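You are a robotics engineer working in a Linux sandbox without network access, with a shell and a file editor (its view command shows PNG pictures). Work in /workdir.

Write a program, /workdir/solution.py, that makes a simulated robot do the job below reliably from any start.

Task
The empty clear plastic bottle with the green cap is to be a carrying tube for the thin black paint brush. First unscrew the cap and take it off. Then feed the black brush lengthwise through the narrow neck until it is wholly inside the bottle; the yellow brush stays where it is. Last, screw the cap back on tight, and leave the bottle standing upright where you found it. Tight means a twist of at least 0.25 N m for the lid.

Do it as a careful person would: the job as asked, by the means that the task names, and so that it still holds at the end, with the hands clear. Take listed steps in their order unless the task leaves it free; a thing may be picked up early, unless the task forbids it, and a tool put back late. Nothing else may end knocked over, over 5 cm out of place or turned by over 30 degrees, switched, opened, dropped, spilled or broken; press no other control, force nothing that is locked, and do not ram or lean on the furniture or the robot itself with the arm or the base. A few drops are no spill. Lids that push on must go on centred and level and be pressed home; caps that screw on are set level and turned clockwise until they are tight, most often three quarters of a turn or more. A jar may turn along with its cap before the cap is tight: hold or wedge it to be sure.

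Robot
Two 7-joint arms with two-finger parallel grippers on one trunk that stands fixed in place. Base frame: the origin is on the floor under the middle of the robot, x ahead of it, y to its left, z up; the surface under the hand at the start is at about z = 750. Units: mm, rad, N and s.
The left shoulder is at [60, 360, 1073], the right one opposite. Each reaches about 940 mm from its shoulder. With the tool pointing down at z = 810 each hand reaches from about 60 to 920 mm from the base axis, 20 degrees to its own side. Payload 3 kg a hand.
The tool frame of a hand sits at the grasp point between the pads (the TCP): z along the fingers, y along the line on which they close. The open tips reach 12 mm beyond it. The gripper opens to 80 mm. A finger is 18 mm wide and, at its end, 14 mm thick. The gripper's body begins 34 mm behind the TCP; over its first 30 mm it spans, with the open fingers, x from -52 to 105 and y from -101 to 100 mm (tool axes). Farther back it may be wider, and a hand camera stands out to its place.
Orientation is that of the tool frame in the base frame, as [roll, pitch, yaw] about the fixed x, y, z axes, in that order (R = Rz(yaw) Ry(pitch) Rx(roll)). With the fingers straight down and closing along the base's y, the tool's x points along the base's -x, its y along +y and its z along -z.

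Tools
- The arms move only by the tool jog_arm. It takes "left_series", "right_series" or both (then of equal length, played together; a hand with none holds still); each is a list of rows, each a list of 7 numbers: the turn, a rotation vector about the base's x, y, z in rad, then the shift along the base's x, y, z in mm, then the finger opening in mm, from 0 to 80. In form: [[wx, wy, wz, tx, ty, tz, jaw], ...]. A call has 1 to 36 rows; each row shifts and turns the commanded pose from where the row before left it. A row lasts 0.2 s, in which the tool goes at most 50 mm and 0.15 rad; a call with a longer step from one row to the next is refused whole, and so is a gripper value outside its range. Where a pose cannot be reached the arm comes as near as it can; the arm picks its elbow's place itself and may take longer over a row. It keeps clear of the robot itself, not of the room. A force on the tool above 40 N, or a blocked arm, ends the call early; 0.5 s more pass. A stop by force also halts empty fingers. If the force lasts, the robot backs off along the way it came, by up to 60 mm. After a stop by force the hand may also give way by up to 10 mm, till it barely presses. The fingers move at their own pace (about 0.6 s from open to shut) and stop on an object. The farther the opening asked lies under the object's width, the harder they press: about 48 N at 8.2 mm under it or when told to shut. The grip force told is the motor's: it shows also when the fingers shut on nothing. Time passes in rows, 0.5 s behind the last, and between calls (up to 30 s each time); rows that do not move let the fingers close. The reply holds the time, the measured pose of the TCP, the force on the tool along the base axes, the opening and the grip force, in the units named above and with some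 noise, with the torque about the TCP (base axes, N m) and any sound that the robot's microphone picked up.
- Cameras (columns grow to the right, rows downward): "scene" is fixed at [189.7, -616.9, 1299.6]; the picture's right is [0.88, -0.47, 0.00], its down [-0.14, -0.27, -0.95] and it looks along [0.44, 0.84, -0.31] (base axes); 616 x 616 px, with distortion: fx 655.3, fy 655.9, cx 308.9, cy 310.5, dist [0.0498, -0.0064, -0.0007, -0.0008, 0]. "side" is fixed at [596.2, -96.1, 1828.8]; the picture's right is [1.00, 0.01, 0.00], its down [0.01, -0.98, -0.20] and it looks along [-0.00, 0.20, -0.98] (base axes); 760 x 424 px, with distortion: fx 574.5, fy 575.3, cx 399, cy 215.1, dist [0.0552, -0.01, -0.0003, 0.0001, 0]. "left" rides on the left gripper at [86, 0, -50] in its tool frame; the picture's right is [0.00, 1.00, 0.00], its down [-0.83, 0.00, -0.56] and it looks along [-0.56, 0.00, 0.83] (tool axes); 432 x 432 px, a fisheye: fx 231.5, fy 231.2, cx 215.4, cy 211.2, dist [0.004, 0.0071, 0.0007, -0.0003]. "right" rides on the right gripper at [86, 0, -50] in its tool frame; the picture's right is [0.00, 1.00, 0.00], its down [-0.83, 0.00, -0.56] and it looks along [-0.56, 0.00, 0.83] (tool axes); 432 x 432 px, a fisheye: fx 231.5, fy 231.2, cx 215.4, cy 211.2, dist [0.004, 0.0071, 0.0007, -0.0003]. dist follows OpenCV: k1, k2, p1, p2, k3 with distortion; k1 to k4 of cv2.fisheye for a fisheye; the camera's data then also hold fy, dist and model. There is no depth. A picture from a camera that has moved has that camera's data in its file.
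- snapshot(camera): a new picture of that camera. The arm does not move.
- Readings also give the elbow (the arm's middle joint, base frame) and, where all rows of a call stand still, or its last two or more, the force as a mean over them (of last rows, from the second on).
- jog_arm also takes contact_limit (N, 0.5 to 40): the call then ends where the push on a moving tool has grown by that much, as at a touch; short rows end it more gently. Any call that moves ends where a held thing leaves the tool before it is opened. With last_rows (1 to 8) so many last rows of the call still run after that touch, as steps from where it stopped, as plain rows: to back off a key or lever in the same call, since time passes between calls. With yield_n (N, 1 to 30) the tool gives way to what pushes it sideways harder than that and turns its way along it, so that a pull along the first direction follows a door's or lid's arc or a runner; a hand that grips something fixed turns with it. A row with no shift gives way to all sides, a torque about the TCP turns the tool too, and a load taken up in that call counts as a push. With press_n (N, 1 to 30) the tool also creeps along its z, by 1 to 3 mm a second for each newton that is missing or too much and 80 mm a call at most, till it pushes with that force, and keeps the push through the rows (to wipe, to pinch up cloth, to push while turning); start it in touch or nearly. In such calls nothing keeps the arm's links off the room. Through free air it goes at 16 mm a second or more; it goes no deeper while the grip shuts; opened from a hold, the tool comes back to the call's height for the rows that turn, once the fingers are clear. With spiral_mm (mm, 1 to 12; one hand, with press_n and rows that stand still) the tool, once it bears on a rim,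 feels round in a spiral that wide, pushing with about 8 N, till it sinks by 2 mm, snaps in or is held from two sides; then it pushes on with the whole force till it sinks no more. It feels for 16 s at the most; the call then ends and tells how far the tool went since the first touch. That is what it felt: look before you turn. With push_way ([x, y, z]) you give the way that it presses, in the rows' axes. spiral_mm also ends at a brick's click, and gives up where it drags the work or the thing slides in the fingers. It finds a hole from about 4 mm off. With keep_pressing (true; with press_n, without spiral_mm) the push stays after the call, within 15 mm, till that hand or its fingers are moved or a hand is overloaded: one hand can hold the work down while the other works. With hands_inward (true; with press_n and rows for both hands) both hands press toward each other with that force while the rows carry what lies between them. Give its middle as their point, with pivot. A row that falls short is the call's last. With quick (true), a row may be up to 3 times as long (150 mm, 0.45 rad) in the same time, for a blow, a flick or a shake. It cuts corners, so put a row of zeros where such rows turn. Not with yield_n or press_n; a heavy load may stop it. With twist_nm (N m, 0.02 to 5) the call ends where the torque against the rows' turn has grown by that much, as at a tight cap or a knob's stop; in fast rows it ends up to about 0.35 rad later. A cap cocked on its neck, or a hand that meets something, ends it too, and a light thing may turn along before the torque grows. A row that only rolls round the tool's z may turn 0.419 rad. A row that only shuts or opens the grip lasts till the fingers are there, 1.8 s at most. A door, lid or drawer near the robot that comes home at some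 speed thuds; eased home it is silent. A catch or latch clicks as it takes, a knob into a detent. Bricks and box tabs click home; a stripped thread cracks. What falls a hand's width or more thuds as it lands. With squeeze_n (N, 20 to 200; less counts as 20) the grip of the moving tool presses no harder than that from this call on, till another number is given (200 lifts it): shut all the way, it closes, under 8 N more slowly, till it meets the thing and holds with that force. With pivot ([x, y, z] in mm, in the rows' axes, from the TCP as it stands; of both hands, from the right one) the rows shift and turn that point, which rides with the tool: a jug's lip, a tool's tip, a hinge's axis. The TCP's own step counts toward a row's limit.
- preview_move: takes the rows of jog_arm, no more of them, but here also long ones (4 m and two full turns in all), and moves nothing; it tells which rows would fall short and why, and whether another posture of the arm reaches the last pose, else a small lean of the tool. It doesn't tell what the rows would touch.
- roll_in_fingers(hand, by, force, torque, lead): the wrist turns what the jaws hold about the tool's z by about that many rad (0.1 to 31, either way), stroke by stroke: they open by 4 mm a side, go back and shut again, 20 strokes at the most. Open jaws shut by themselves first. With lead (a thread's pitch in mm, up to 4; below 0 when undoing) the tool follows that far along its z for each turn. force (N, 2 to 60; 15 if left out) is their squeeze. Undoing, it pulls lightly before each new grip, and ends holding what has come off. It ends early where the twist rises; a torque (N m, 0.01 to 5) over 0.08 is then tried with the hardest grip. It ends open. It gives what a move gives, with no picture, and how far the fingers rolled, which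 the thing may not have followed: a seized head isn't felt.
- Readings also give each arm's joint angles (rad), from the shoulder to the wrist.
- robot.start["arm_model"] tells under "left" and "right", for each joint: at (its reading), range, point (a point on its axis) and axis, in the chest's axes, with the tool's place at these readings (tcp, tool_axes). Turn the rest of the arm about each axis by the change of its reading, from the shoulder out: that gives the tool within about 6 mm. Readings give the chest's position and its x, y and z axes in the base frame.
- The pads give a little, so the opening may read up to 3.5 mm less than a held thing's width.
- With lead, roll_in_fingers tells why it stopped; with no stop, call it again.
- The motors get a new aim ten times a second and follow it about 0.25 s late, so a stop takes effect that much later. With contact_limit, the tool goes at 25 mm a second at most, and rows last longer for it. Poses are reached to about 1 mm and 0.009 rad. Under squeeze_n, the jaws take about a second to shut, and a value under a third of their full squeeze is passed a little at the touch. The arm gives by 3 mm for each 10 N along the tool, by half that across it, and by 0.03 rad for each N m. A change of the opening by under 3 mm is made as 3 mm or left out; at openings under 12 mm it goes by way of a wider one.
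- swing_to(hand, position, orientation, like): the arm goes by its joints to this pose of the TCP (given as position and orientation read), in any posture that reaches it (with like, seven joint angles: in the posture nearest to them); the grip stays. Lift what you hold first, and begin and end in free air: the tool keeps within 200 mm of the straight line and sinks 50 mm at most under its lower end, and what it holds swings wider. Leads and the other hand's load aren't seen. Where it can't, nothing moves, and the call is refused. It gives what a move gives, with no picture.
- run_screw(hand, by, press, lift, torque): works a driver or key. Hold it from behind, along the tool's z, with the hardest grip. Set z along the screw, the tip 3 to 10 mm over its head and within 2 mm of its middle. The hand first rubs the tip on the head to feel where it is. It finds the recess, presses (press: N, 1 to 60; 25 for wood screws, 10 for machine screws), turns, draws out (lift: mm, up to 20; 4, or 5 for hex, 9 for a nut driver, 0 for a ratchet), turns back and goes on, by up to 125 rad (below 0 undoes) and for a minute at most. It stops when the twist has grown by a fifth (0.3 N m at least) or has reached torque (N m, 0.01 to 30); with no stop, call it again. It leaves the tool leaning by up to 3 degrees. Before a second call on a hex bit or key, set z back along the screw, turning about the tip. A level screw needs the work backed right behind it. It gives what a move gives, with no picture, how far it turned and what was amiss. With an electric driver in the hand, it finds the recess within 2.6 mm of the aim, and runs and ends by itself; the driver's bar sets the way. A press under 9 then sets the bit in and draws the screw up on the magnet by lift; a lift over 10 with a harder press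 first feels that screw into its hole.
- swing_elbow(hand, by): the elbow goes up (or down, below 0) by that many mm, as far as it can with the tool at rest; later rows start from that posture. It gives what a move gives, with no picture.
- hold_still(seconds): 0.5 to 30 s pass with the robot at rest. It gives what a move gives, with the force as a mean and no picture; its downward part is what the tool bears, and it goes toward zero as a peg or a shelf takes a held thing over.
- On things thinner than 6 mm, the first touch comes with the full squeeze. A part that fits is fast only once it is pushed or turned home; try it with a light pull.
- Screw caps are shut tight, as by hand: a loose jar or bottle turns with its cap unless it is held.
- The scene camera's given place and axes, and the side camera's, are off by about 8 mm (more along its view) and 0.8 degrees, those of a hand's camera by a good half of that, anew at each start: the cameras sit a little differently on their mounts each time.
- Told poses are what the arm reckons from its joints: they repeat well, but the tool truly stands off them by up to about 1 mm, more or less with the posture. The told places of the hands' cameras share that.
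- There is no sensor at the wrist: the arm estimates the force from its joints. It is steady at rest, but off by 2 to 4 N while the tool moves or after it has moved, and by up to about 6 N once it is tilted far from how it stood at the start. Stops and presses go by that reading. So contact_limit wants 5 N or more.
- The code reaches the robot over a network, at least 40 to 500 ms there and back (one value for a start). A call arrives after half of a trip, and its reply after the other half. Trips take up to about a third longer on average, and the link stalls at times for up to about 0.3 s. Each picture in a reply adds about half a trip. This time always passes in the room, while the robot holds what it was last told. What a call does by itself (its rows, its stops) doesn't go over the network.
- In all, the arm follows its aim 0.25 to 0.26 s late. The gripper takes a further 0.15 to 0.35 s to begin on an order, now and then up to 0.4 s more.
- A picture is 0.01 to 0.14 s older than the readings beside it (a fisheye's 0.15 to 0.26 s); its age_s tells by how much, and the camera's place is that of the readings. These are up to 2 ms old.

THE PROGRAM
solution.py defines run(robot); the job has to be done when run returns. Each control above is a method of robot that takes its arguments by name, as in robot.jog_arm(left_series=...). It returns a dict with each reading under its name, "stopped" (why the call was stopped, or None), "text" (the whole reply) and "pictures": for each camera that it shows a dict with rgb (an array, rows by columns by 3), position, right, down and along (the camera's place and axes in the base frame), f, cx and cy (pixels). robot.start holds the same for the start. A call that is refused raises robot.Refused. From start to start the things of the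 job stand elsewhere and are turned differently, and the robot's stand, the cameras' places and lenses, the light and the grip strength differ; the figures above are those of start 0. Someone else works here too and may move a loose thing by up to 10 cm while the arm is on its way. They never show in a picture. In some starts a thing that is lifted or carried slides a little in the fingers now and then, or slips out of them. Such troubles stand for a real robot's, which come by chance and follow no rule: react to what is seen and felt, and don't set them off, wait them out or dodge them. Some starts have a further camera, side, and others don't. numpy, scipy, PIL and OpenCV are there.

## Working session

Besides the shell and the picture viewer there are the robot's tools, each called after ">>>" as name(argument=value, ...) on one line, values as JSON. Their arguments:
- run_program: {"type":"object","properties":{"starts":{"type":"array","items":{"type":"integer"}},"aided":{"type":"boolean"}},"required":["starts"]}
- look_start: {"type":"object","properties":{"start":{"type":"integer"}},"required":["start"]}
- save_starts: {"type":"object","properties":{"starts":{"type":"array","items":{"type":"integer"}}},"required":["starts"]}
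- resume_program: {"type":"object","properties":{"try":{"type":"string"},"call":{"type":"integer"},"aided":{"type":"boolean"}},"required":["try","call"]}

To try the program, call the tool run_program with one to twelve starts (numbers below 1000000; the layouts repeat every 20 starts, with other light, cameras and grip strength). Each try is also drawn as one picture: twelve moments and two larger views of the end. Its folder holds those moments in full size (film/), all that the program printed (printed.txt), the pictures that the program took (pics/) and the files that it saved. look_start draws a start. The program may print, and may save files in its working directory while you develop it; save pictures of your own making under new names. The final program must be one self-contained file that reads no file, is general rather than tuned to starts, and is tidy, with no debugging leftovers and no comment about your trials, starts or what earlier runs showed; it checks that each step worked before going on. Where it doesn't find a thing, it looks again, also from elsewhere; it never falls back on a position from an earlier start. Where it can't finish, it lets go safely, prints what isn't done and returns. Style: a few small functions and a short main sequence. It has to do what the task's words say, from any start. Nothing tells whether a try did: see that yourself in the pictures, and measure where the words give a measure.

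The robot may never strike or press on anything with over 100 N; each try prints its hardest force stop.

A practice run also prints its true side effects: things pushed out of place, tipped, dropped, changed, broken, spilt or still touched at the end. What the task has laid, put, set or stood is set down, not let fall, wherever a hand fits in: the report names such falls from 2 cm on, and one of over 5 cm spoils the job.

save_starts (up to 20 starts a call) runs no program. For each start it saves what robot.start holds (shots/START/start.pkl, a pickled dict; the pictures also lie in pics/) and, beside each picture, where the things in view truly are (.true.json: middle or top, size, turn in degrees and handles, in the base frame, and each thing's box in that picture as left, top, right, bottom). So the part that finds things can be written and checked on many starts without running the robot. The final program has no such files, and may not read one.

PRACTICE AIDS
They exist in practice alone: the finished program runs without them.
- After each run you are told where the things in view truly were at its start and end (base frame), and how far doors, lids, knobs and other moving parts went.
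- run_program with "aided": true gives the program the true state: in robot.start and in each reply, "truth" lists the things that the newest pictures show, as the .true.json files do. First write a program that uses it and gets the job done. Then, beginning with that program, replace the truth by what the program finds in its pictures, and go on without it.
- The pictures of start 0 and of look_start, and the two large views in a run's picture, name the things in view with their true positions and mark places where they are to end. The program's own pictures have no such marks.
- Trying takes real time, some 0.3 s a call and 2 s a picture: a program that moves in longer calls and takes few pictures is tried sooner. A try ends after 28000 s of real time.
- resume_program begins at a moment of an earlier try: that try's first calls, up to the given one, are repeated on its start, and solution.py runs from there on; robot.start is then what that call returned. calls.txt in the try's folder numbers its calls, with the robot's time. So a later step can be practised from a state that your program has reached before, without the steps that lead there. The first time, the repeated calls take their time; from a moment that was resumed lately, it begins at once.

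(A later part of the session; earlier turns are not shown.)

>>> run_program(starts=[1,2,6,8,11,12,14,17], aided=true)

```text
start 1: the program ran to its end; ended at 68 s after 51 calls; force stops 0; side effects: none; picture: runs/006_start1/film.png
truly, at the start (base frame, mm): soda bottle middle [679.0, -210.0, 866.0], turned -180.0 degrees; black paint brush middle [480.0, 200.0, 753.0], turned 180.0 degrees; lid middle [679.0, -210.0, 978.0], turned -180.0 degrees
truly, at the end (base frame, mm): soda bottle middle [679.0, -210.0, 866.0], turned -180.0 degrees; black paint brush middle [480.0, 200.0, 753.0], turned 180.0 degrees; lid middle [679.0, -210.0, 978.0], turned -180.0 degrees; yellow paint brush middle [620.0, 240.0, 753.0], turned 180.0 degrees
v t 5.1 [620.3, -224.7, 1127.8] [3.142, -0.002, -2.908] F [-0.1, 0.0, -0.1] T [-0.09, -0.09, 0.02] w 79.9 0.1 q [0.155, 0.054, 0.084, 1.855, -0.005, 1.236, 0.007] None []
v t 7.6 [669.2, -212.3, 1022.5] [3.141, 0.0, -2.901] F [-1.1, 0.0, 0.0] T [-0.13, -0.25, 0.02] w 79.9 0.1 q [0.161, 0.281, 0.084, 1.826, -0.028, 1.037, 0.014] None []
v t 11.7 [678.7, -209.7, 1023.2] [-3.14, 0.0, 1.883] F [-1.0, 1.6, -1.2] T [-0.14, -0.09, -0.12] w 79.9 0.1 q [0.309, 0.309, -0.079, 1.782, 0.028, 1.054, 1.478] None []
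v t 15.8 [679.1, -210.1, 1023.0] [3.138, 0.0, -2.907] F [-0.1, 1.5, -1.3] T [-0.26, -0.03, 0.11] w 79.9 0.1 q [0.154, 0.309, 0.093, 1.782, -0.028, 1.051, 0.021] None []
v t 19.8 [679.1, -209.5, 1023.0] [3.14, 0.003, -1.407] F [0.2, -0.3, -1.0] T [0.04, -0.1, 0.09] w 79.9 0.0 q [-0.002, 0.319, 0.267, 1.778, -0.093, 1.056, -1.436] None []
v t 23.7 [679.2, -209.6, 1022.9] [-3.14, 0.0, 0.0] F [0.4, 1.0, -1.3] T [-0.2, -0.15, 0.07] w 79.9 0.0 q [-0.157, 0.339, 0.442, 1.778, -0.161, 1.059, -2.801] None []
v t 25.8 [679.0, -210.3, 1078.6] [-3.14, 0.0, 0.0] F [0.4, 1.0, -0.2] T [-0.27, -0.01, 0.1] w 79.9 0.0 q [-0.162, 0.291, 0.452, 1.698, -0.134, 1.183, -2.819] None []
v t 30.0 [682.1, -233.5, 1021.8] [3.14, 0.499, -1.412] F [-0.5, -0.4, 1.3] T [-0.24, -0.11, 0.08] w 79.9 0.2 q [-0.236, 0.353, 0.351, 1.784, 0.428, 1.1, -1.843] None []
v t 33.0 [676.7, -195.3, 1026.1] [3.14, -0.3, -1.403] F [0.2, 0.1, 0.3] T [0.02, -0.03, 0.18] w 79.9 0.0 q [0.145, 0.349, 0.218, 1.723, -0.403, 1.168, -1.206] None []
v t 53.4 [664.5, -10.0, 1000.1] [0.764, -1.562, 0.881] F [-1.5, 0.3, 2.9] T [0.37, 0.12, 0.32] w 79.9 0.0 q [0.34, 0.567, -0.042, 1.84, 1.876, 1.34, 0.709] None []
v t 56.6 [671.6, -109.8, 990.7] [2.414, -1.571, -0.768] F [-2.3, -0.9, 1.8] T [0.18, 0.3, 0.43] w 79.9 0.1 q [0.436, 0.696, 0.033, 1.637, 1.946, 1.178, 0.728] None []
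v t 60.4 [671.1, -111.6, 989.3] [-1.566, -0.768, -3.063] F [-0.5, -0.9, 2.8] T [0.43, 0.3, 0.08] w 79.9 0.0 q [0.49, 0.7, -0.03, 1.641, 1.988, 1.201, -0.077] None []
v t 64.7 [671.1, -110.2, 990.7] [1.571, -0.773, 0.076] F [-1.3, -1.2, 3.3] T [0.45, 0.21, 0.36] w 79.9 0.1 q [0.414, 0.698, 0.063, 1.637, 1.939, 1.164, 1.518] None []
v t 67.9 [669.9, -90.9, 899.9] [2.409, -1.567, -0.763] F [-2.4, 0.3, 3.2] T [0.16, 0.11, 0.38] w 79.9 0.0 q [0.412, 0.852, 0.021, 1.609, 1.962, 1.251, 0.616] None []

start 2: the program ran to its end; ended at 72 s after 51 calls; force stops 0; side effects: none; picture: runs/006_start2/film.png
truly, at the start (base frame, mm): soda bottle middle [408.0, -231.0, 866.0], turned -144.0 degrees; black paint brush middle [480.0, 100.0, 753.0], turned -180.0 degrees; lid middle [408.0, -231.0, 978.0], turned -144.0 degrees
truly, at the end (base frame, mm): soda bottle middle [408.0, -231.0, 866.0], turned -144.0 degrees; black paint brush middle [480.0, 100.0, 753.0], turned -180.0 degrees; lid middle [408.0, -231.0, 978.0], turned -144.0 degrees; yellow paint brush middle [620.0, 140.0, 753.0], turned -180.0 degrees
v t 6.5 [351.2, -252.5, 1128.4] [3.14, -0.004, -2.791] F [2.7, 0.4, -0.5] T [-0.08, 0.21, 0.13] w 80.0 0.0 q [0.134, -0.813, 0.173, 2.623, 0.131, 1.33, -0.127] None []
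v t 9.4 [398.9, -234.4, 1022.6] [3.14, 0.002, -2.784] F [1.1, 1.0, -0.9] T [-0.09, 0.21, 0.03] w 80.0 0.0 q [0.127, -0.536, 0.229, 2.719, 0.145, 0.949, -0.117] None []
v t 13.8 [408.3, -230.9, 1022.9] [-3.14, 0.003, 1.999] F [-0.2, 1.5, -1.4] T [-0.29, -0.01, 0.0] w 80.0 0.0 q [-0.159, -0.55, 0.511, 2.681, 0.309, 0.977, 1.253] None []
v t 18.1 [408.7, -230.8, 1022.7] [3.141, 0.0, -2.789] F [0.4, 1.5, -0.9] T [-0.23, 0.03, 0.07] w 80.0 0.1 q [0.112, -0.499, 0.243, 2.69, 0.143, 0.942, -0.112] None []
v t 22.5 [407.3, -231.0, 1022.9] [-3.14, 0.0, -1.29] F [1.2, 1.2, -0.4] T [-0.15, 0.14, -0.02] w 80.0 0.0 q [0.393, -0.49, -0.037, 2.695, -0.021, 0.935, -1.48] None []
v t 26.6 [408.5, -230.4, 1022.6] [-3.14, -0.002, 0.115] F [0.8, 0.0, -1.8] T [-0.06, 0.09, 0.04] w 80.0 0.1 q [0.654, -0.508, -0.298, 2.69, -0.176, 0.946, -2.761] None []
v t 29.0 [407.7, -231.0, 1078.1] [3.136, 0.002, 0.115] F [3.4, 0.1, -0.8] T [-0.14, 0.36, -0.07] w 80.0 0.1 q [0.634, -0.572, -0.253, 2.592, -0.155, 1.115, -2.768] None []
v t 33.5 [415.8, -254.0, 1021.7] [-3.138, 0.495, -1.286] F [3.3, 0.5, -1.0] T [-0.1, 0.53, 0.31] w 80.0 0.2 q [0.463, -0.456, -0.365, 2.67, 0.398, 1.011, -1.948] None []
v t 36.8 [403.7, -217.0, 1026.0] [-3.135, -0.293, -1.292] F [2.5, 2.1, -1.5] T [-0.34, 0.13, -0.08] w 80.0 0.1 q [0.316, -0.459, 0.19, 2.656, -0.241, 1.005, -1.229] None []
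v t 58.0 [451.2, -35.5, 999.2] [1.569, -1.567, -0.222] F [0.9, -2.7, 3.2] T [0.38, -0.15, -0.03] w 80.0 0.0 q [0.684, 0.267, -0.255, 2.33, 1.789, 1.513, 0.559] None []
v t 60.7 [429.9, -133.9, 989.6] [-0.447, -1.569, 1.806] F [-0.1, -1.7, 2.3] T [0.02, -0.17, 0.13] w 80.0 0.1 q [0.777, 0.353, -0.131, 2.217, 1.972, 1.374, 0.543] None []
v t 64.2 [430.0, -133.6, 990.5] [-1.569, -0.773, 2.921] F [0.7, -2.8, 3.5] T [0.25, -0.12, 0.06] w 80.0 0.0 q [0.787, 0.354, -0.145, 2.213, 1.963, 1.381, -0.246] None []
v t 68.8 [429.9, -133.2, 990.7] [1.569, -0.773, -0.22] F [1.1, -1.3, 3.2] T [0.19, -0.28, -0.08] w 80.0 0.0 q [0.752, 0.351, -0.11, 2.213, 1.957, 1.372, 1.346] None []
v t 72.1 [433.9, -113.5, 899.1] [2.941, -1.571, -1.583] F [1.9, -3.3, 3.6] T [0.24, -0.2, -0.08] w 80.0 0.0 q [0.764, 0.559, -0.169, 2.178, 1.979, 1.487, 0.414] None []

start 6: the program ran to its end; ended at 73 s after 51 calls; force stops 0; side effects: none; picture: runs/006_start6/film.png
truly, at the start (base frame, mm): soda bottle middle [645.0, -271.0, 866.0], turned -11.0 degrees; black paint brush middle [480.0, 150.0, 753.0], turned -180.0 degrees; lid middle [645.0, -271.0, 978.0], turned -11.0 degrees
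truly, at the end (base frame, mm): soda bottle middle [645.0, -271.0, 866.0], turned -11.0 degrees; black paint brush middle [480.0, 150.0, 753.0], turned -180.0 degrees; lid middle [645.0, -271.0, 978.0], turned -11.0 degrees; yellow paint brush middle [620.0, 190.0, 753.0], turned -180.0 degrees
v t 5.7 [585.3, -280.2, 1127.7] [-3.142, -0.004, -2.995] F [1.8, 1.0, 0.8] T [-0.14, 0.05, -0.09] w 80.0 0.1 q [0.026, -0.084, 0.12, 2.018, 0.01, 1.211, -0.003] None []
v t 8.5 [635.2, -272.6, 1023.0] [3.142, -0.002, -2.984] F [2.3, 1.2, -0.7] T [-0.08, 0.09, -0.11] w 80.0 0.1 q [0.033, 0.15, 0.122, 2.007, -0.023, 0.988, 0.01] None []
v t 13.0 [644.8, -271.7, 1023.1] [-3.138, 0.007, 1.796] F [-0.5, 1.2, -0.1] T [-0.04, 0.04, -0.16] w 80.0 0.1 q [0.134, 0.176, 0.017, 1.969, -0.012, 1.0, 1.504] None []
v t 17.4 [645.1, -270.1, 1023.6] [3.136, -0.002, -2.997] F [1.1, 0.4, 0.5] T [0.14, 0.01, -0.07] w 80.0 0.1 q [0.033, 0.18, 0.124, 1.965, -0.021, 1.0, 0.021] None []
v t 21.9 [645.2, -271.5, 1022.4] [3.14, 0.0, -1.487] F [2.0, 1.7, -1.2] T [-0.22, 0.14, -0.12] w 80.0 0.1 q [-0.072, 0.183, 0.232, 1.969, -0.051, 0.997, -1.47] None []
v t 26.2 [644.7, -271.3, 1022.8] [-3.136, 0.002, -0.093] F [1.0, -0.7, 0.4] T [0.27, -0.1, -0.1] w 80.0 0.1 q [-0.175, 0.187, 0.34, 1.969, -0.068, 0.998, -2.852] None []
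v t 28.7 [645.3, -270.8, 1078.3] [3.14, -0.002, -0.093] F [1.6, 1.4, -0.7] T [-0.08, 0.08, -0.05] w 80.0 0.0 q [-0.175, 0.134, 0.342, 1.89, -0.052, 1.126, -2.862] None []
v t 33.2 [646.5, -294.8, 1021.8] [-3.135, 0.499, -1.484] F [0.5, 2.0, 0.5] T [-0.13, -0.15, 0.04] w 80.0 0.1 q [-0.25, 0.213, 0.244, 1.96, 0.511, 1.08, -1.936] None []
v t 36.8 [644.1, -256.5, 1025.9] [-3.14, -0.297, -1.496] F [0.9, -0.3, -0.8] T [0.17, 0.12, -0.05] w 80.0 0.0 q [0.052, 0.213, 0.215, 1.918, -0.379, 1.103, -1.196] None []
v t 58.1 [645.7, -71.5, 1000.6] [0.768, -1.569, 0.798] F [0.3, -3.2, -0.3] T [-0.32, 0.24, 0.14] w 80.0 0.0 q [0.4, 0.607, 0.002, 1.768, 1.864, 1.3, 0.728] None []
v t 61.0 [645.1, -170.8, 989.8] [0.775, -1.569, 0.792] F [-2.2, -3.2, -1.4] T [-0.22, 0.29, 0.26] w 80.0 0.0 q [0.522, 0.75, 0.04, 1.55, 1.939, 1.157, 0.757] None []
v t 64.5 [645.0, -171.0, 989.7] [-1.564, -0.77, 3.14] F [-2.0, -3.2, -0.5] T [-0.08, 0.39, 0.26] w 80.0 0.0 q [0.545, 0.749, 0.012, 1.555, 1.962, 1.166, -0.049] None []
v t 69.1 [644.8, -170.8, 989.5] [1.567, -0.775, -0.007] F [-0.4, -3.3, 1.0] T [-0.05, 0.29, 0.04] w 80.0 0.0 q [0.471, 0.756, 0.105, 1.545, 1.904, 1.136, 1.545] None []
v t 72.6 [645.7, -151.6, 900.3] [0.504, -1.566, 1.066] F [-0.9, -3.6, -1.4] T [-0.34, 0.22, 0.29] w 80.0 0.0 q [0.485, 0.901, 0.042, 1.522, 1.957, 1.223, 0.642] None []

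start 8: the program ran to its end; ended at 72 s after 51 calls; force stops 0; side effects: none; picture: runs/006_start8/film.png
truly, at the start (base frame, mm): soda bottle middle [573.0, -37.0, 866.0], turned -7.0 degrees; black paint brush middle [480.0, 150.0, 753.0], turned -180.0 degrees; lid middle [573.0, -37.0, 978.0], turned -7.0 degrees
truly, at the end (base frame, mm): soda bottle middle [573.0, -37.0, 866.0], turned -7.0 degrees; black paint brush middle [480.0, 150.0, 753.0], turned -180.0 degrees; lid middle [573.0, -37.0, 978.0], turned -7.0 degrees; yellow paint brush middle [620.0, 190.0, 753.0], turned -180.0 degrees
v t 4.8 [521.6, -69.2, 1128.5] [-3.14, -0.002, -2.576] F [-1.6, -1.7, 1.2] T [0.23, -0.2, 0.06] w 79.9 0.1 q [0.311, -0.044, 0.248, 1.969, 0.01, 1.215, -0.01] None []
v t 7.8 [564.7, -42.7, 1022.4] [3.14, 0.002, -2.585] F [0.8, 1.2, 2.0] T [-0.12, -0.05, 0.04] w 79.9 0.0 q [0.323, 0.194, 0.251, 1.955, -0.054, 0.997, 0.042] None []
v t 12.2 [572.8, -36.8, 1023.5] [-3.141, 0.002, 2.206] F [-0.7, -0.2, 1.3] T [0.01, 0.07, -0.02] w 79.9 0.1 q [0.445, 0.22, 0.126, 1.911, -0.033, 1.014, 1.52] None []
v t 16.7 [572.6, -36.7, 1023.6] [-3.141, -0.002, -2.58] F [-0.8, -0.4, 2.5] T [0.16, -0.18, 0.01] w 79.9 0.0 q [0.319, 0.225, 0.26, 1.909, -0.068, 1.018, 0.047] None []
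v t 21.1 [572.8, -36.5, 1022.5] [3.136, 0.002, -1.084] F [0.5, -0.8, 2.0] T [0.1, -0.03, -0.07] w 79.9 0.1 q [0.185, 0.239, 0.403, 1.906, -0.106, 1.023, -1.424] None []
v t 25.3 [573.3, -36.8, 1022.5] [-3.135, -0.003, 0.325] F [-0.1, -1.7, 1.4] T [0.11, -0.06, 0.02] w 79.9 0.0 q [0.044, 0.253, 0.553, 1.913, -0.148, 1.014, -2.805] None []
v t 27.7 [572.7, -36.2, 1078.1] [-3.14, 0.005, 0.316] F [-0.9, -1.5, 1.3] T [0.06, -0.07, 0.09] w 79.9 0.0 q [0.038, 0.202, 0.564, 1.826, -0.115, 1.152, -2.817] None []
v t 32.1 [584.4, -58.4, 1021.8] [3.136, 0.494, -1.08] F [-1.2, -0.5, 0.6] T [0.0, -0.08, -0.05] w 79.9 0.1 q [-0.028, 0.278, 0.459, 1.901, 0.424, 1.075, -1.864] None []
v t 35.7 [566.8, -24.1, 1026.0] [-3.14, -0.295, -1.082] F [0.8, -1.6, 1.2] T [0.28, 0.12, -0.02] w 79.9 0.0 q [0.319, 0.267, 0.375, 1.854, -0.429, 1.134, -1.173] None []
v t 57.4 [541.5, 159.2, 1000.1] [0.415, -1.567, 1.319] F [-3.3, 0.5, 2.2] T [0.17, 0.01, 0.54] w 79.9 0.1 q [0.169, 0.195, -0.164, 2.426, 1.738, 1.515, 0.522] None []
v t 60.2 [556.7, 62.3, 989.9] [0.422, -1.567, 1.312] F [-3.0, 1.3, 1.3] T [0.09, 0.09, 0.37] w 79.9 0.1 q [0.276, 0.278, -0.044, 2.33, 1.927, 1.384, 0.506] None []
v t 63.6 [556.7, 61.4, 989.9] [-1.574, -0.768, -2.976] F [-3.2, 0.4, 0.7] T [0.14, -0.06, 0.45] w 79.9 0.1 q [0.293, 0.276, -0.058, 2.328, 1.925, 1.381, -0.295] None []
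v t 68.2 [556.5, 61.0, 989.6] [1.571, -0.768, 0.161] F [-2.7, 0.1, 1.9] T [0.13, 0.03, 0.36] w 79.9 0.1 q [0.269, 0.278, -0.033, 2.327, 1.922, 1.379, 1.307] None []
v t 71.6 [553.8, 81.5, 899.8] [-2.888, -1.571, -1.667] F [-2.6, 0.6, 2.7] T [0.34, 0.0, 0.43] w 79.9 0.1 q [0.279, 0.501, -0.099, 2.278, 1.916, 1.492, 0.36] None []

start 11: the program ran to its end; ended at 74 s after 51 calls; force stops 0; side effects: none; picture: runs/006_start11/film.png
truly, at the start (base frame, mm): soda bottle middle [753.0, -160.0, 866.0], turned 177.0 degrees; black paint brush middle [480.0, 150.0, 753.0], turned -180.0 degrees; lid middle [753.0, -160.0, 978.0], turned 177.0 degrees
truly, at the end (base frame, mm): soda bottle middle [753.0, -160.0, 866.0], turned 177.0 degrees; black paint brush middle [480.0, 150.0, 753.0], turned -180.0 degrees; lid middle [753.0, -160.0, 978.0], turned 177.0 degrees; yellow paint brush middle [620.0, 190.0, 753.0], turned -180.0 degrees
v t 5.1 [694.7, -176.2, 1127.9] [-3.141, -0.002, -2.862] F [1.1, 0.4, -1.6] T [0.11, -0.08, -0.06] w 80.0 0.1 q [0.14, 0.335, 0.173, 1.477, -0.058, 1.337, 0.037] None []
v t 8.0 [743.4, -162.5, 1023.1] [3.138, 0.002, -2.861] F [1.5, 1.0, 0.0] T [-0.14, 0.03, -0.03] w 80.0 0.0 q [0.159, 0.559, 0.159, 1.405, -0.087, 1.183, 0.047] None []
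v t 12.7 [753.4, -159.9, 1023.2] [-3.138, 0.002, 1.925] F [1.6, -0.2, -0.6] T [-0.13, 0.11, 0.1] w 80.0 0.0 q [0.337, 0.597, -0.077, 1.333, 0.044, 1.215, 1.475] None []
v t 17.1 [753.1, -160.4, 1023.3] [-3.138, 0.0, -2.861] F [1.1, 0.5, -1.0] T [-0.15, 0.09, 0.03] w 80.0 0.2 q [0.169, 0.597, 0.152, 1.34, -0.094, 1.21, 0.047] None []
v t 21.7 [753.3, -160.5, 1023.1] [3.135, 0.0, -1.358] F [1.3, 0.4, -0.9] T [0.01, 0.06, -0.01] w 80.0 0.0 q [0.007, 0.63, 0.38, 1.326, -0.234, 1.236, -1.384] None []
v t 26.0 [753.4, -160.4, 1023.3] [-3.141, -0.006, 0.033] F [1.3, -0.6, 0.0] T [-0.03, 0.18, 0.06] w 80.0 0.0 q [-0.141, 0.67, 0.595, 1.333, -0.379, 1.246, -2.704] None []
v t 28.5 [752.5, -159.9, 1077.9] [-3.138, 0.003, 0.042] F [0.7, 0.9, -0.5] T [-0.17, 0.1, 0.19] w 80.0 0.1 q [-0.126, 0.651, 0.607, 1.218, -0.356, 1.379, -2.731] None []
v t 33.0 [759.0, -184.7, 1021.5] [-3.14, 0.499, -1.356] F [0.7, 1.2, 0.2] T [0.02, 0.12, 0.19] w 80.0 0.1 q [-0.251, 0.679, 0.531, 1.354, 0.188, 1.201, -1.674] None []
v t 36.6 [749.7, -144.3, 1026.2] [-3.138, -0.299, -1.367] F [1.7, -0.8, -1.0] T [-0.08, 0.15, -0.05] w 80.0 0.1 q [0.197, 0.648, 0.258, 1.267, -0.461, 1.332, -1.236] None []
v t 59.0 [717.0, 36.5, 1000.4] [2.704, -1.566, -0.953] F [-0.8, -1.4, -0.7] T [0.2, -0.15, -0.13] w 80.0 0.0 q [0.154, 0.616, 0.091, 1.751, 1.833, 1.25, 0.726] None []
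v t 61.9 [735.3, -61.2, 990.0] [2.632, -1.565, -0.884] F [-0.3, -1.3, 1.7] T [0.17, -0.07, -0.16] w 80.0 0.0 q [0.264, 0.771, 0.15, 1.517, 1.88, 1.096, 0.757] None []
v t 65.4 [735.6, -62.3, 990.0] [-1.566, -0.77, -2.976] F [-1.7, -2.5, -1.2] T [0.03, -0.23, -0.02] w 80.0 0.1 q [0.309, 0.775, 0.089, 1.513, 1.909, 1.134, -0.038] None []
v t 70.1 [735.1, -60.8, 989.5] [1.579, -0.773, 0.166] F [0.2, -1.3, 0.1] T [0.15, -0.29, -0.25] w 80.0 0.0 q [0.234, 0.777, 0.188, 1.513, 1.854, 1.086, 1.552] None []
v t 73.6 [732.2, -41.8, 899.7] [-0.038, -1.564, 1.787] F [-1.4, 0.5, -0.1] T [0.16, -0.24, 0.0] w 80.0 0.0 q [0.229, 0.927, 0.152, 1.487, 1.89, 1.166, 0.635] None []

start 12: the program ran to its end; ended at 80 s after 51 calls; force stops 0; side effects: none; picture: runs/006_start12/film.png
truly, at the start (base frame, mm): soda bottle middle [625.0, -161.0, 866.0], turned 54.0 degrees; black paint brush middle [480.0, 100.0, 753.0], turned 180.0 degrees; lid middle [625.0, -161.0, 978.0], turned 54.0 degrees
truly, at the end (base frame, mm): soda bottle middle [625.0, -161.0, 866.0], turned 54.0 degrees; black paint brush middle [480.0, 100.0, 753.0], turned 180.0 degrees; lid middle [625.0, -161.0, 978.0], turned 54.0 degrees; yellow paint brush middle [620.0, 140.0, 753.0], turned 180.0 degrees
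v t 5.6 [568.3, -181.0, 1128.4] [-3.14, -0.002, -2.806] F [0.7, -0.9, -2.1] T [0.08, 0.0, -0.06] w 79.9 0.0 q [0.169, -0.063, 0.166, 1.991, 0.009, 1.213, -0.003] None []
v t 8.9 [615.2, -164.0, 1022.8] [-3.14, 0.002, -2.798] F [3.0, -1.9, 0.0] T [0.13, 0.35, -0.05] w 79.9 0.1 q [0.178, 0.169, 0.169, 1.984, -0.037, 0.99, 0.021] None []
v t 13.8 [624.8, -161.9, 1022.5] [3.138, 0.002, 1.977] F [0.4, -2.0, -0.2] T [0.15, -0.04, 0.04] w 79.9 0.1 q [0.286, 0.195, 0.054, 1.946, -0.014, 0.997, 1.511] None []
v t 18.7 [624.9, -160.8, 1022.3] [3.14, -0.004, -2.801] F [-0.5, -0.2, -1.3] T [-0.09, -0.17, -0.01] w 79.9 0.1 q [0.173, 0.202, 0.176, 1.939, -0.04, 1.007, 0.026] None []
v t 23.6 [624.9, -160.7, 1023.3] [-3.141, 0.002, -1.311] F [3.5, -0.3, -0.7] T [0.05, 0.4, -0.03] w 79.9 0.1 q [0.056, 0.206, 0.3, 1.941, -0.07, 1.004, -1.445] None []
v t 28.3 [624.8, -160.5, 1023.5] [-3.14, -0.005, 0.097] F [-0.1, 1.1, -0.7] T [-0.08, -0.12, 0.0] w 79.9 0.3 q [-0.061, 0.213, 0.424, 1.944, -0.101, 1.0, -2.831] None []
v t 31.2 [625.1, -160.6, 1077.8] [-3.141, 0.002, 0.098] F [2.4, -0.8, -0.8] T [0.04, 0.24, -0.07] w 79.9 0.1 q [-0.066, 0.164, 0.429, 1.859, -0.075, 1.136, -2.85] None []
v t 36.1 [630.8, -184.6, 1021.3] [-3.135, 0.498, -1.295] F [0.0, 0.1, -0.6] T [-0.08, -0.03, 0.12] w 79.9 0.1 q [-0.14, 0.239, 0.33, 1.936, 0.482, 1.073, -1.913] None []
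v t 40.1 [621.6, -147.1, 1026.3] [-3.139, -0.292, -1.309] F [2.2, 0.3, -0.8] T [-0.04, 0.12, -0.13] w 79.9 0.2 q [0.182, 0.236, 0.279, 1.888, -0.393, 1.115, -1.189] None []
v t 63.7 [610.6, 39.0, 1000.1] [-2.996, -1.567, -1.639] F [0.6, 2.1, 0.0] T [0.08, 0.17, -0.09] w 79.9 0.0 q [0.291, 0.41, -0.056, 2.087, 1.836, 1.396, 0.625] None []
v t 67.0 [616.5, -61.7, 990.0] [-0.813, -1.567, 2.459] F [0.9, 3.3, 0.4] T [0.07, 0.11, -0.13] w 79.9 0.1 q [0.415, 0.522, 0.007, 1.932, 1.967, 1.265, 0.62] None []
v t 70.9 [617.7, -60.9, 990.2] [-1.576, -0.772, -3.063] F [1.3, 2.1, 0.0] T [-0.13, 0.13, -0.16] w 79.9 0.0 q [0.442, 0.522, -0.026, 1.93, 1.97, 1.271, -0.166] None []
v t 76.0 [618.1, -60.9, 989.9] [1.576, -0.775, 0.077] F [0.9, 1.9, -0.9] T [0.03, 0.11, 0.0] w 79.9 0.1 q [0.351, 0.524, 0.077, 1.929, 1.944, 1.23, 1.414] None []
v t 79.9 [615.2, -42.0, 900.2] [1.803, -1.567, -0.161] F [0.3, 2.3, 0.0] T [0.19, 0.08, -0.13] w 79.9 0.0 q [0.379, 0.696, 0.0, 1.899, 1.963, 1.34, 0.506] None []

start 14: the program ran to its end; ended at 76 s after 51 calls; force stops 0; side effects: none; picture: runs/006_start14/film.png
truly, at the start (base frame, mm): soda bottle middle [462.0, -309.0, 866.0], turned -141.0 degrees; black paint brush middle [480.0, 100.0, 753.0], turned -180.0 degrees; lid middle [462.0, -309.0, 978.0], turned -141.0 degrees
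truly, at the end (base frame, mm): soda bottle middle [462.0, -309.0, 866.0], turned -141.0 degrees; black paint brush middle [480.0, 100.0, 753.0], turned -180.0 degrees; lid middle [462.0, -309.0, 978.0], turned -141.0 degrees; yellow paint brush middle [620.0, 140.0, 753.0], turned -180.0 degrees
v t 6.3 [402.2, -316.5, 1127.9] [-3.14, -0.001, -3.016] F [-0.7, 0.9, 0.9] T [-0.18, -0.14, -0.03] w 80.1 0.0 q [-0.112, -0.691, 0.197, 2.548, 0.129, 1.279, -0.122] None []
v t 9.4 [452.4, -309.6, 1023.1] [-3.141, 0.002, -3.016] F [-0.8, 2.0, 0.5] T [-0.35, -0.08, 0.08] w 80.1 0.0 q [-0.122, -0.417, 0.246, 2.623, 0.124, 0.927, -0.096] None []
v t 14.0 [461.9, -308.9, 1023.2] [-3.141, 0.002, 1.773] F [-1.6, -0.1, 1.1] T [-0.12, -0.15, -0.02] w 80.1 0.1 q [-0.393, -0.424, 0.511, 2.588, 0.248, 0.944, 1.3] None []
v t 18.6 [462.1, -308.8, 1023.3] [3.14, -0.005, -3.019] F [-0.9, 1.6, -0.2] T [-0.21, -0.06, -0.02] w 80.1 0.0 q [-0.131, -0.38, 0.253, 2.588, 0.119, 0.932, -0.089] None []
v t 23.2 [461.9, -308.6, 1023.7] [3.14, 0.001, -1.52] F [-0.8, 2.7, -2.2] T [-0.26, -0.06, -0.04] w 80.1 0.1 q [0.086, -0.374, 0.04, 2.592, 0.021, 0.923, -1.511] None []
v t 27.6 [461.8, -308.8, 1022.3] [3.14, -0.002, -0.108] F [-1.3, 0.8, -0.7] T [-0.15, -0.11, -0.02] w 80.1 0.0 q [0.314, -0.379, -0.183, 2.595, -0.089, 0.92, -2.836] None []
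v t 30.3 [462.0, -309.0, 1077.8] [3.14, 0.0, -0.117] F [-0.2, 0.4, -2.0] T [-0.32, 0.01, 0.0] w 80.1 0.1 q [0.316, -0.447, -0.175, 2.505, -0.087, 1.08, -2.824] None []
v t 34.9 [463.6, -333.6, 1021.6] [-3.136, 0.502, -1.513] F [0.3, -0.9, 1.0] T [-0.04, 0.04, 0.03] w 80.1 0.1 q [0.178, -0.332, -0.29, 2.573, 0.48, 1.019, -2.002] None []
v t 38.5 [461.3, -293.9, 1026.2] [-3.138, -0.3, -1.518] F [-0.3, 2.9, -1.1] T [-0.35, 0.03, 0.03] w 80.1 0.0 q [0.037, -0.344, 0.229, 2.553, -0.26, 0.997, -1.223] None []
v t 60.2 [503.5, -112.6, 1000.4] [-0.785, -1.567, 2.147] F [1.6, -1.4, -3.4] T [-0.28, 0.12, -0.11] w 80.1 0.0 q [0.696, 0.438, -0.175, 2.056, 1.878, 1.433, 0.639] None []
v t 63.2 [482.6, -211.0, 990.2] [-0.792, -1.567, 2.154] F [2.7, 0.8, -1.5] T [-0.06, -0.03, -0.22] w 80.1 0.0 q [0.777, 0.552, -0.075, 1.888, 1.993, 1.283, 0.646] None []
v t 66.8 [482.8, -210.9, 990.3] [-1.573, -0.776, 2.932] F [2.1, -0.1, -2.0] T [-0.22, -0.09, -0.14] w 80.1 0.0 q [0.834, 0.553, -0.14, 1.89, 2.009, 1.304, -0.133] None []
v t 71.7 [482.4, -211.1, 990.5] [1.574, -0.773, -0.216] F [3.2, -0.3, -1.4] T [-0.06, -0.04, -0.18] w 80.1 0.1 q [0.752, 0.55, -0.045, 1.887, 1.976, 1.269, 1.449] None []
v t 75.4 [486.2, -191.2, 899.9] [-0.262, -1.566, 1.63] F [2.8, -0.9, -0.5] T [-0.03, -0.08, -0.24] w 80.1 0.1 q [0.768, 0.721, -0.108, 1.866, 2.026, 1.381, 0.529] None []

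start 17: the program ran to its end; ended at 68 s after 51 calls; force stops 0; side effects: none; picture: runs/006_start17/film.png
truly, at the start (base frame, mm): soda bottle middle [625.0, -20.0, 866.0], turned -132.0 degrees; black paint brush middle [480.0, 200.0, 753.0], turned -180.0 degrees; lid middle [625.0, -20.0, 978.0], turned -132.0 degrees
truly, at the end (base frame, mm): soda bottle middle [625.0, -20.0, 866.0], turned -132.0 degrees; black paint brush middle [480.0, 200.0, 753.0], turned -180.0 degrees; lid middle [625.0, -20.0, 978.0], turned -132.0 degrees; yellow paint brush middle [620.0, 240.0, 753.0], turned -180.0 degrees
v t 5.5 [573.7, -51.5, 1128.6] [-3.138, 0.0, -2.602] F [-3.0, -1.4, 1.1] T [0.19, -0.17, -0.3] w 80.0 0.0 q [0.26, 0.127, 0.298, 1.765, -0.044, 1.257, 0.03] None []
v t 8.8 [616.1, -24.2, 1023.1] [3.138, 0.003, -2.594] F [-2.7, -0.3, 1.7] T [-0.11, -0.3, -0.09] w 80.0 0.0 q [0.288, 0.358, 0.288, 1.728, -0.11, 1.068, 0.063] None []
v t 12.8 [624.3, -21.1, 1022.9] [3.142, -0.005, 2.182] F [-1.2, 1.9, -0.2] T [-0.22, -0.01, 0.08] w 80.0 0.0 q [0.461, 0.375, 0.091, 1.684, -0.031, 1.084, 1.518] None []
v t 16.9 [625.8, -19.2, 1023.1] [-3.138, 0.002, -2.602] F [-3.3, 0.2, 0.0] T [-0.13, -0.22, -0.11] w 80.0 0.0 q [0.3, 0.393, 0.281, 1.674, -0.124, 1.089, 0.079] None []
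v t 20.9 [624.2, -20.8, 1023.2] [3.14, 0.0, -1.105] F [-2.6, -0.1, 0.3] T [-0.14, -0.21, -0.06] w 80.0 0.0 q [0.124, 0.417, 0.485, 1.677, -0.213, 1.101, -1.365] None []
v t 24.8 [625.2, -19.4, 1023.1] [3.138, 0.0, 0.307] F [-2.0, 0.3, 0.3] T [-0.17, -0.1, -0.19] w 80.0 0.0 q [-0.042, 0.473, 0.693, 1.665, -0.332, 1.126, -2.704] None []
v t 26.9 [625.1, -20.3, 1078.3] [-3.136, 0.002, 0.298] F [-2.2, -0.8, -0.2] T [0.0, -0.14, -0.1] w 80.0 0.1 q [-0.051, 0.428, 0.716, 1.583, -0.286, 1.241, -2.726] None []
v t 30.9 [635.6, -41.7, 1021.4] [3.136, 0.501, -1.101] F [-2.3, 0.8, -0.6] T [0.0, 0.0, -0.27] w 80.0 0.1 q [-0.127, 0.475, 0.604, 1.684, 0.267, 1.1, -1.74] None []
v t 34.1 [619.0, -6.9, 1026.4] [-3.138, -0.3, -1.105] F [-1.1, 0.1, 1.5] T [0.04, -0.15, -0.1] w 80.0 0.0 q [0.309, 0.44, 0.396, 1.614, -0.49, 1.223, -1.168] None []
v t 54.8 [580.5, 175.0, 999.4] [2.07, -1.567, -0.27] F [-1.6, -1.0, -1.5] T [0.1, 0.17, 0.02] w 80.0 0.0 q [0.141, 0.251, -0.161, 2.342, 1.773, 1.491, 0.552] None []
v t 57.2 [602.7, 76.7, 990.0] [2.032, -1.567, -0.232] F [-1.8, -0.5, -0.9] T [0.04, 0.22, 0.07] w 80.0 0.0 q [0.286, 0.34, -0.089, 2.227, 1.951, 1.363, 0.546] None []
v t 60.3 [601.9, 77.1, 989.8] [-1.574, -0.771, -2.911] F [-0.6, 0.1, -2.6] T [-0.02, 0.08, -0.05] w 80.0 0.0 q [0.304, 0.34, -0.11, 2.231, 1.955, 1.37, -0.257] None []
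v t 64.6 [601.9, 77.6, 990.2] [1.562, -0.772, 0.236] F [-1.8, -0.2, -2.6] T [0.03, 0.15, 0.12] w 80.0 0.1 q [0.246, 0.34, -0.051, 2.231, 1.95, 1.363, 1.332] None []
v t 67.6 [597.9, 96.5, 899.8] [0.847, -1.566, 0.96] F [-1.2, -1.5, -2.3] T [0.0, 0.08, 0.04] w 80.0 0.0 q [0.237, 0.546, -0.089, 2.19, 1.957, 1.461, 0.398] None []
```

```bash
cd /workdir
cd dev; cat > vis.py <<'EOF'
import cv2
import numpy as np
from scipy import ndimage
from scipy.optimize import least_squares
from scipy.spatial.transform import Rotation

UP = np.array([0.0, 0.0, 1.0])
def unit(v): return v / np.linalg.norm(v, axis=-1, keepdims=True)
def turn(rotvec): return Rotation.from_rotvec(rotvec).as_matrix()
def circle(n):
    a = np.arange(n) * 2 * np.pi / n
    return np.c_[np.cos(a), np.sin(a)]

class View:
    def __init__(self, picture, mount=np.zeros(6)):
        self.picture = picture
        self.rgb = picture['rgb'].astype(np.float32)
        axes = Rotation.from_matrix([picture['right'], picture['down'], picture['along']]).as_matrix()
        self.origin = picture['position'] + mount[:3] @ axes
        self.axes = turn(mount[3:]) @ axes

    def project(self, points):
        p = self.picture
        q = (points - self.origin) @ self.axes.T
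        radius = np.hypot(q[..., 0], q[..., 1]) + 1e-9
        angle = np.arctan2(radius, q[..., 2])
        if p.get('model') == 'fisheye':
            t, k = angle, p['dist']
        else:
            t, k = np.tan(np.minimum(angle, 1.0)), p['dist'][:2]
        scale = t * np.polyval([*k[::-1], 1], t * t) / radius
        return q[..., :2] * scale[..., None] * [p['f'], p['fy']] + [p['cx'], p['cy']]

    def green(self):
        return self.rgb @ np.float32([-0.5, 1, -0.5])

def sample(image, uv):
    return ndimage.map_coordinates(image, [uv[..., 1], uv[..., 0]], order=1)

def rims(centre, axis, radius, height):
    across = unit(np.cross(axis, [1, 0.1, 0] if abs(axis[0])<0.9 else [0,1,0]))
    rim = radius * circle(48) @ [across, np.cross(axis, across)]
    return centre + np.vstack([rim + axis * height / 2, rim - axis * height / 2])

SPOKES, NORMALS = circle(60), circle(180)
def outline(view, points, hub):
    support = ((view.project(points) - hub) @ NORMALS.T).max(0)
    return (support / np.maximum(SPOKES @ NORMALS.T, 1e-3)).min(1)

def green_edge(view, points, span):
    hub = view.project(points.mean(0))
    reach = outline(view, points, hub)[:, None] + np.arange(-span - 3, span + 3.01, 0.2)
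    profile = sample(view.green(), hub + reach[..., None] * SPOKES[:, None])
    fall = -ndimage.gaussian_filter1d(profile, 5, axis=1, order=1)[:, 15:-15] * 5
    best = fall.argmax(1)
    i = np.arange(len(best))
    return hub, reach[i, best + 15], fall[i, best]

def pad_pixels(view, guess):
    grey = view.rgb.mean(2)
    out = []
    for u, v in guess.round().astype(int):
        patch = grey[v - 55:v + 55, u - 55:u + 55]
        dark, light = np.percentile(patch, [4, 60])
        big = cv2.resize(patch, None, fx=3, fy=3, interpolation=cv2.INTER_LINEAR)
        mask = ndimage.binary_opening(big < dark + 0.3 * (light - dark), np.ones((13, 13)))
        labels, _ = ndimage.label(mask)
        sizes = np.bincount(labels.ravel())[1:]
        r, c = ndimage.center_of_mass(labels == sizes.argmax() + 1)
        out.append([u - 55 + (c - 1) / 3, v - 55 + (r - 1) / 3, sizes.max() / 9])
    return np.array(out)
EOF
cat > t_ba.py <<'EOF'
from vis import *
import pickle, glob
np.set_printoptions(precision=2,suppress=True,linewidth=200)
def pose(r,h): return np.array(r[h+'_position']),Rotation.from_euler('xyz',r[h+'_orientation']).as_matrix()
res={}; tiles=[]
for d in sorted(glob.glob('../runs/006_*')):
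    L=pickle.load(open(d+'/log.pkl','rb'))
    cap=np.array([t for l in L for t in l[4] if t['name']=='lid'][0]['centre'],float)
    for h in ('right','left'):
        V=[l for l in L if l[0]=='cap' and l[1]==h]
        l0=[l for l in L if l[0]=='start' and l[1]==h][0]
        p,R=pose(l0[3],h); pads=p+np.array([[0,-44,1],[0,44,1]])@R.T
        px=pad_pixels(View(l0[2]),View(l0[2]).project(pads))
        m=least_squares(lambda m:np.r_[(View(l0[2],m).project(pads)-px[:,:2]).ravel()/0.2,m[:3]/5,m[3:]/0.008],np.zeros(6)).x
        x=np.r_[m,cap-[0,0,2.5],16,21]
        for span in (7,4,2.5):
            E=[green_edge(View(l[2],x[:6]),rims(x[6:9],UP,*x[9:]),span) for l in V]
            def f(x):
                r=[(outline(View(l[2],x[:6]),rims(x[6:9],UP,*x[9:]),e[0])-e[1])*(e[2]>3) for l,e in zip(V,E)]
                return np.r_[np.concatenate(r),x[:3]/20,x[3:6]/0.02]
            s=least_squares(f,x,loss='soft_l1',f_scale=0.5,x_scale=[1,1,1,.005,.005,.005,1,1,1,1,1]); x=s.x
        # back-project pads on plane z_tool=1
        pp=[]
        for k in range(2):
            q=least_squares(lambda a:View(l0[2],x[:6]).project(p+R@[a[0],a[1],1])-px[k,:2],[0,44*(2*k-1)]).x; pp+=list(q)
        print(d[12:],h[0],'mount',x[:3],np.degrees(x[3:6]),'cap',x[6:9]-cap,'rh',x[9:],'med %.2f'%np.median(np.abs(s.fun)),'pads',np.array(pp),px[:,2].round())
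        res[d,h]=(x,px,l0)
pickle.dump(res,open('/tmp/ba.pkl','wb'))
EOF
time python3 t_ba.py
```

```text
start1 r mount [-3.9   8.41  1.47] [-0.32  0.13 -1.16] cap [ 0.39  0.15 -2.56] rh [14.85 20.62] med 0.29 pads [  3.08 -42.86   1.5   42.71] [1348. 1369.]
start1 l mount [-0.35 -4.27 -0.35] [-0.16 -0.32 -0.23] cap [ 0.66 -4.87 -3.36] rh [15.1  21.18] med 0.12 pads [ 12.31 -38.78  12.16  38.02] [1157. 1178.]
start11 r mount [-4.21 -3.72 12.97] [-0.06 -0.04 -0.45] cap [-0.54  0.44 -2.06] rh [14.9  20.75] med 0.32 pads [  3.33 -42.85   2.24  43.81] [1562. 1557.]
start11 l mount [ 3.56 -2.32 13.41] [ 0.03 -0.24  0.12] cap [ 1.42 -5.93 -2.37] rh [14.97 21.22] med 0.27 pads [ 16.13 -35.3   15.4   36.99] [1468. 1493.]
start12 r mount [  2.97  -2.17 -11.58] [ 0.02 -0.16  0.14] cap [ 0.03 -0.58 -2.9 ] rh [15.   21.04] med 0.30 pads [  0.12 -44.03   0.85  45.16] [1016. 1043.]
start12 l mount [-3.14 -4.8  -1.45] [ 0.01 -0.61  0.52] cap [ 1.26 -5.56 -3.25] rh [15.09 21.16] med 0.11 pads [ 13.7  -38.26  13.77  37.23] [1144. 1149.]
start14 r mount [-3.31  4.05  4.62] [ 0.1  -0.04 -0.34] cap [ 0.61 -0.3  -2.62] rh [14.95 20.71] med 0.30 pads [  2.66 -42.86   2.34  42.47] [1431. 1462.]
start14 l mount [ 2.69  2.77 -1.51] [-0.37 -0.07  0.06] cap [ 0.6   2.25 -2.96] rh [15.21 21.38] med 0.13 pads [  0.26 -44.75   0.2   44.68] [1344. 1360.]
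start17 r mount [-1.65  2.45  2.98] [ 0.35  0.12 -0.24] cap [-0.02  0.66 -3.17] rh [14.93 20.8 ] med 0.30 pads [  2.56 -43.07   2.27  42.9 ] [1364. 1392.]
start17 l mount [-1.17  5.42 -7.52] [-0.15 -0.7  -0.16] cap [-0.4   2.41 -2.58] rh [15.08 21.39] med 0.27 pads [  0.71 -44.63   0.83  44.02] [1231. 1230.]
start2 r mount [-2.35  1.9   3.5 ] [-0.55 -0.1  -0.52] cap [ 0.25  0.5  -2.89] rh [14.7  20.33] med 0.29 pads [  4.24 -40.93   3.29  42.11] [1308. 1318.]
start2 l mount [1.79 2.75 7.27] [ 0.31 -0.16 -0.  ] cap [ 1.31  5.88 -2.69] rh [15.22 21.34] med 0.26 pads [ -4.41 -47.23  -4.9   47.91] [1664. 1688.]
start6 r mount [ 1.1  -2.92 12.64] [ 0.61 -0.02  0.15] cap [-0.9   0.81 -3.38] rh [15.27 21.08] med 0.33 pads [  1.87 -44.65   2.23  44.51] [1676. 1713.]
start6 l mount [0.47 1.42 3.33] [-0.39  0.   -0.52] cap [-0.52  0.62 -3.38] rh [15.14 21.24] med 0.28 pads [  3.09 -43.33   2.88  43.53] [1416. 1428.]
start8 r mount [1.49 2.56 1.97] [-0.17 -0.09  0.07] cap [ 0.09 -0.13 -3.51] rh [14.9  20.63] med 0.30 pads [  4.28 -41.82   3.82  42.23] [1325. 1354.]
start8 l mount [-2.53  2.03  3.83] [-0.37 -0.73 -0.11] cap [ 1.73 -5.99 -3.9 ] rh [15.19 21.31] med 0.13 pads [ 11.72 -38.06  11.76  38.  ] [1330. 1329.]
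real	0m9.840s
user	0m9.868s
sys	0m0.122s
```

```bash
cd /workdir/dev; cat > t_ba2.py <<'EOF'
from vis import *
import pickle, glob
from scipy.sparse import lil_matrix
np.set_printoptions(precision=2,suppress=True,linewidth=200)
def pose(r,h): return np.array(r[h+'_position']),Rotation.from_euler('xyz',r[h+'_orientation']).as_matrix()
res=pickle.load(open('/tmp/ba.pkl','rb'))
D=[]
for (d,h),(x,px,l0) in res.items():
    L=pickle.load(open(d+'/log.pkl','rb'))
    cap=np.array([t for l in L for t in l[4] if t['name']=='lid'][0]['centre'],float)
    V=[l for l in L if l[0]=='cap' and l[1]==h]
    E=[green_edge(View(l[2],x[:6]),rims(x[6:9],UP,*x[9:]),2.5) for l in V]
    D.append((d,h,V,E,cap,px,l0,x))
def one(g,x,k,usecap=True):
    d,h,V,E,cap,px,l0,_=D[k]; p,R=pose(l0[3],h); w=l0[3][h+'_gripper_width']/2
    pads=p+np.array([[g[0],-w-g[1],g[2]],[g[0],w+g[1],g[2]]])@R.T
    rp=(View(l0[2],x[:6]).project(pads)-px[:,:2]).ravel()/0.2
    r=np.concatenate([(outline(View(l[2],x[:6]),rims(x[6:9],UP,*g[3:5]),e[0])-e[1]-g[6])*(e[2]>3) for l,e in zip(V,E)])
    r=np.tanh(r/0.7)*0.7/3
    return np.r_[rp,x[:3]/6,x[3:6]/0.008,(x[6:9]-cap-[0,0,g[5]])/0.6,r]
g0=np.array([2.5,3.3,1,15,21,-3,0]); X=np.r_[g0,np.concatenate([d[7][:9] for d in D])]
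n=[len(one(g0,d[7][:9],k)) for k,d in enumerate(D)]
S=lil_matrix((sum(n),len(X))); o=0
for k,m in enumerate(n): S[o:o+m,:7]=1; S[o:o+m,7+9*k:16+9*k]=1; o+=m
s=least_squares(lambda X:np.concatenate([one(X[:7],X[7+9*k:16+9*k],k) for k in range(len(D))]),X,jac_sparsity=S,x_scale='jac',max_nfev=40,tr_options=dict(atol=1e-10,btol=1e-10,maxiter=3000))
g=s.x[:7]; print('pad x,dy,z, r,h,dz,bias',g,s.cost)
for k,d in enumerate(D):
    x=s.x[7+9*k:16+9*k]; print(d[0][12:],d[1][0],x[:3],np.degrees(x[3:6]),'cap',x[6:9]-d[4]-[0,0,g[5]],'padres',one(g,x,k)[:4]*0.2)
EOF
time python3 t_ba2.py
```

```text
pad x,dy,z, r,h,dz,bias [ 4.88  2.09  0.14 14.79 20.78 -3.42 -0.4 ] 89.45723964082036
start1 r [-4.26  6.75  1.06] [ 0.09 -0.02 -0.43] cap [ 0.32  0.19 -0.11] padres [ 0.02 -0.04  0.02  0.02]
start1 l [ 0.28 -1.17 -4.9 ] [-0.16 -0.18 -0.21] cap [ 0.1   0.25 -0.07] padres [-0.   -0.01  0.01  0.03]
start11 r [-4.8  -3.17 12.92] [-0.47 -0.11 -0.06] cap [-0.28  0.4   0.59] padres [-0.02  0.05 -0.07 -0.01]
start11 l [3.21 1.79 7.56] [ 0.09 -0.2   0.39] cap [0.5  0.32 0.3 ] padres [-0.03  0.06 -0.02 -0.06]
start12 r [ 1.92 -2.98 -8.88] [ 0.13 -0.36 -0.06] cap [ 0.12 -0.25 -0.4 ] padres [-0.04  0.01 -0.04 -0.04]
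start12 l [-2.33 -0.96 -6.8 ] [-0.06 -0.37  0.36] cap [0.54 0.29 0.02] padres [-0.02  0.04 -0.01 -0.03]
start14 r [-2.97  2.6   3.78] [ 0.38  0.04 -0.23] cap [ 0.43 -0.29 -0.12] padres [ 0.01 -0.04  0.05  0.01]
start14 l [2.54 1.52 0.51] [-0.27 -0.1   0.08] cap [0.22 0.1  0.12] padres [-0.    0.02 -0.01 -0.01]
start17 r [-1.58  1.48  2.78] [ 0.5   0.11 -0.12] cap [-0.    0.53 -0.5 ] padres [ 0.   -0.04  0.03 -0.01]
start17 l [-0.12  4.2  -5.59] [-0.06 -0.39 -0.3 ] cap [0.02 0.12 0.38] padres [ 0.   -0.02  0.01  0.03]
start2 r [-3.58  0.37  1.25] [-0.15 -0.35 -0.06] cap [0.45 0.39 0.07] padres [-0.06  0.04 -0.07 -0.04]
start2 l [ 1.22  0.55 10.98] [ 0.16 -0.18  0.14] cap [0.45 0.12 0.25] padres [-0.03  0.04 -0.02 -0.04]
start6 r [ 1.24 -1.69 14.28] [0.1  0.03 0.01] cap [-0.79  0.6  -0.04] padres [ 0. -0. -0. -0.]
start6 l [0.22 1.62 4.14] [-0.46 -0.04 -0.4 ] cap [-0.27  0.13 -0.19] padres [ 0.02 -0.01 -0.01  0.03]
start8 r [1.12 2.1  0.86] [-0.01 -0.16  0.26] cap [ 0.14 -0.09 -0.06] padres [-0.03  0.04 -0.04 -0.04]
start8 l [-2.55  4.71 -1.39] [-0.2  -0.65 -0.17] cap [ 0.68  0.17 -0.23] padres [-0.03  0.03 -0.03 -0.02]
real	0m17.331s
user	0m17.343s
sys	0m0.164s
```

```bash
cd /workdir
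cd dev; cat > t_ring.py <<'EOF'
from vis import *
import pickle
np.set_printoptions(precision=2,suppress=True,linewidth=200)
def pose(r,h): return np.array(r[h+'_position']),Rotation.from_euler('xyz',r[h+'_orientation']).as_matrix()
def mount(S,h):
    p,R=pose(S,h); w=S[h+'_gripper_width']/2+2.09; pads=p+np.array([[4.88,-w,.14],[4.88,w,.14]])@R.T; pic=S['pictures'][h]
    px=pad_pixels(View(pic),View(pic).project(pads))
    return least_squares(lambda m:np.r_[(View(pic,m).project(pads)-px[:,:2]).ravel()/0.2,m[:3]/6,m[3:]/0.005],np.zeros(6)).x
S=pickle.load(open('../shots/7/start.pkl','rb')); M={h:mount(S,h) for h in ('left','right')}; print(M)
L=pickle.load(open('../runs/004_start7/log.pkl','rb'))
T=[]
for i in (2,14,8):
    l=L[i]; v=View(l[2],M[l[1]]); tt={t['name']:np.array(t['centre']) for t in l[4]}
    c=tt['soda bottle']+[0,0,100.3]
    for cen,r,h in [(c,14.5,4.5)]+([(tt['lid'],14.7,15.5)] if i==14 else []):
        pts=rims(cen,UP,r,h); hub,rr,st=green_edge(v,pts,3); u,w=hub.round().astype(int); n=50
        big=lambda im:cv2.resize(im[w-n:w+n,u-n:u+n],None,fx=4,fy=4,interpolation=cv2.INTER_CUBIC)
        a=big(l[2]['rgb'][:,:,::-1]).copy(); b=cv2.cvtColor(np.clip(big(v.green())*4+40,0,255).astype(np.uint8),cv2.COLOR_GRAY2BGR)
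        for q in hub+rr[:,None]*SPOKES: cv2.circle(b,tuple(((q-[u-n,w-n])*4+1.5).round().astype(int)),1,(0,0,255),-1)
        for q in hub+outline(v,pts,hub)[:,None]*SPOKES: cv2.circle(b,tuple(((q-[u-n,w-n])*4+1.5).round().astype(int)),1,(255,128,0),-1)
        T.append(np.vstack([a,b]))
cv2.imwrite('/tmp/a.png',np.hstack(T))
EOF
python3 t_ring.py
```

```text
{'left': array([-0.97, -4.58,  9.99, -0.  ,  0.  ,  0.  ]), 'right': array([ 1.62,  2.9 ,  9.13, -0.  , -0.  , -0.  ])}
```

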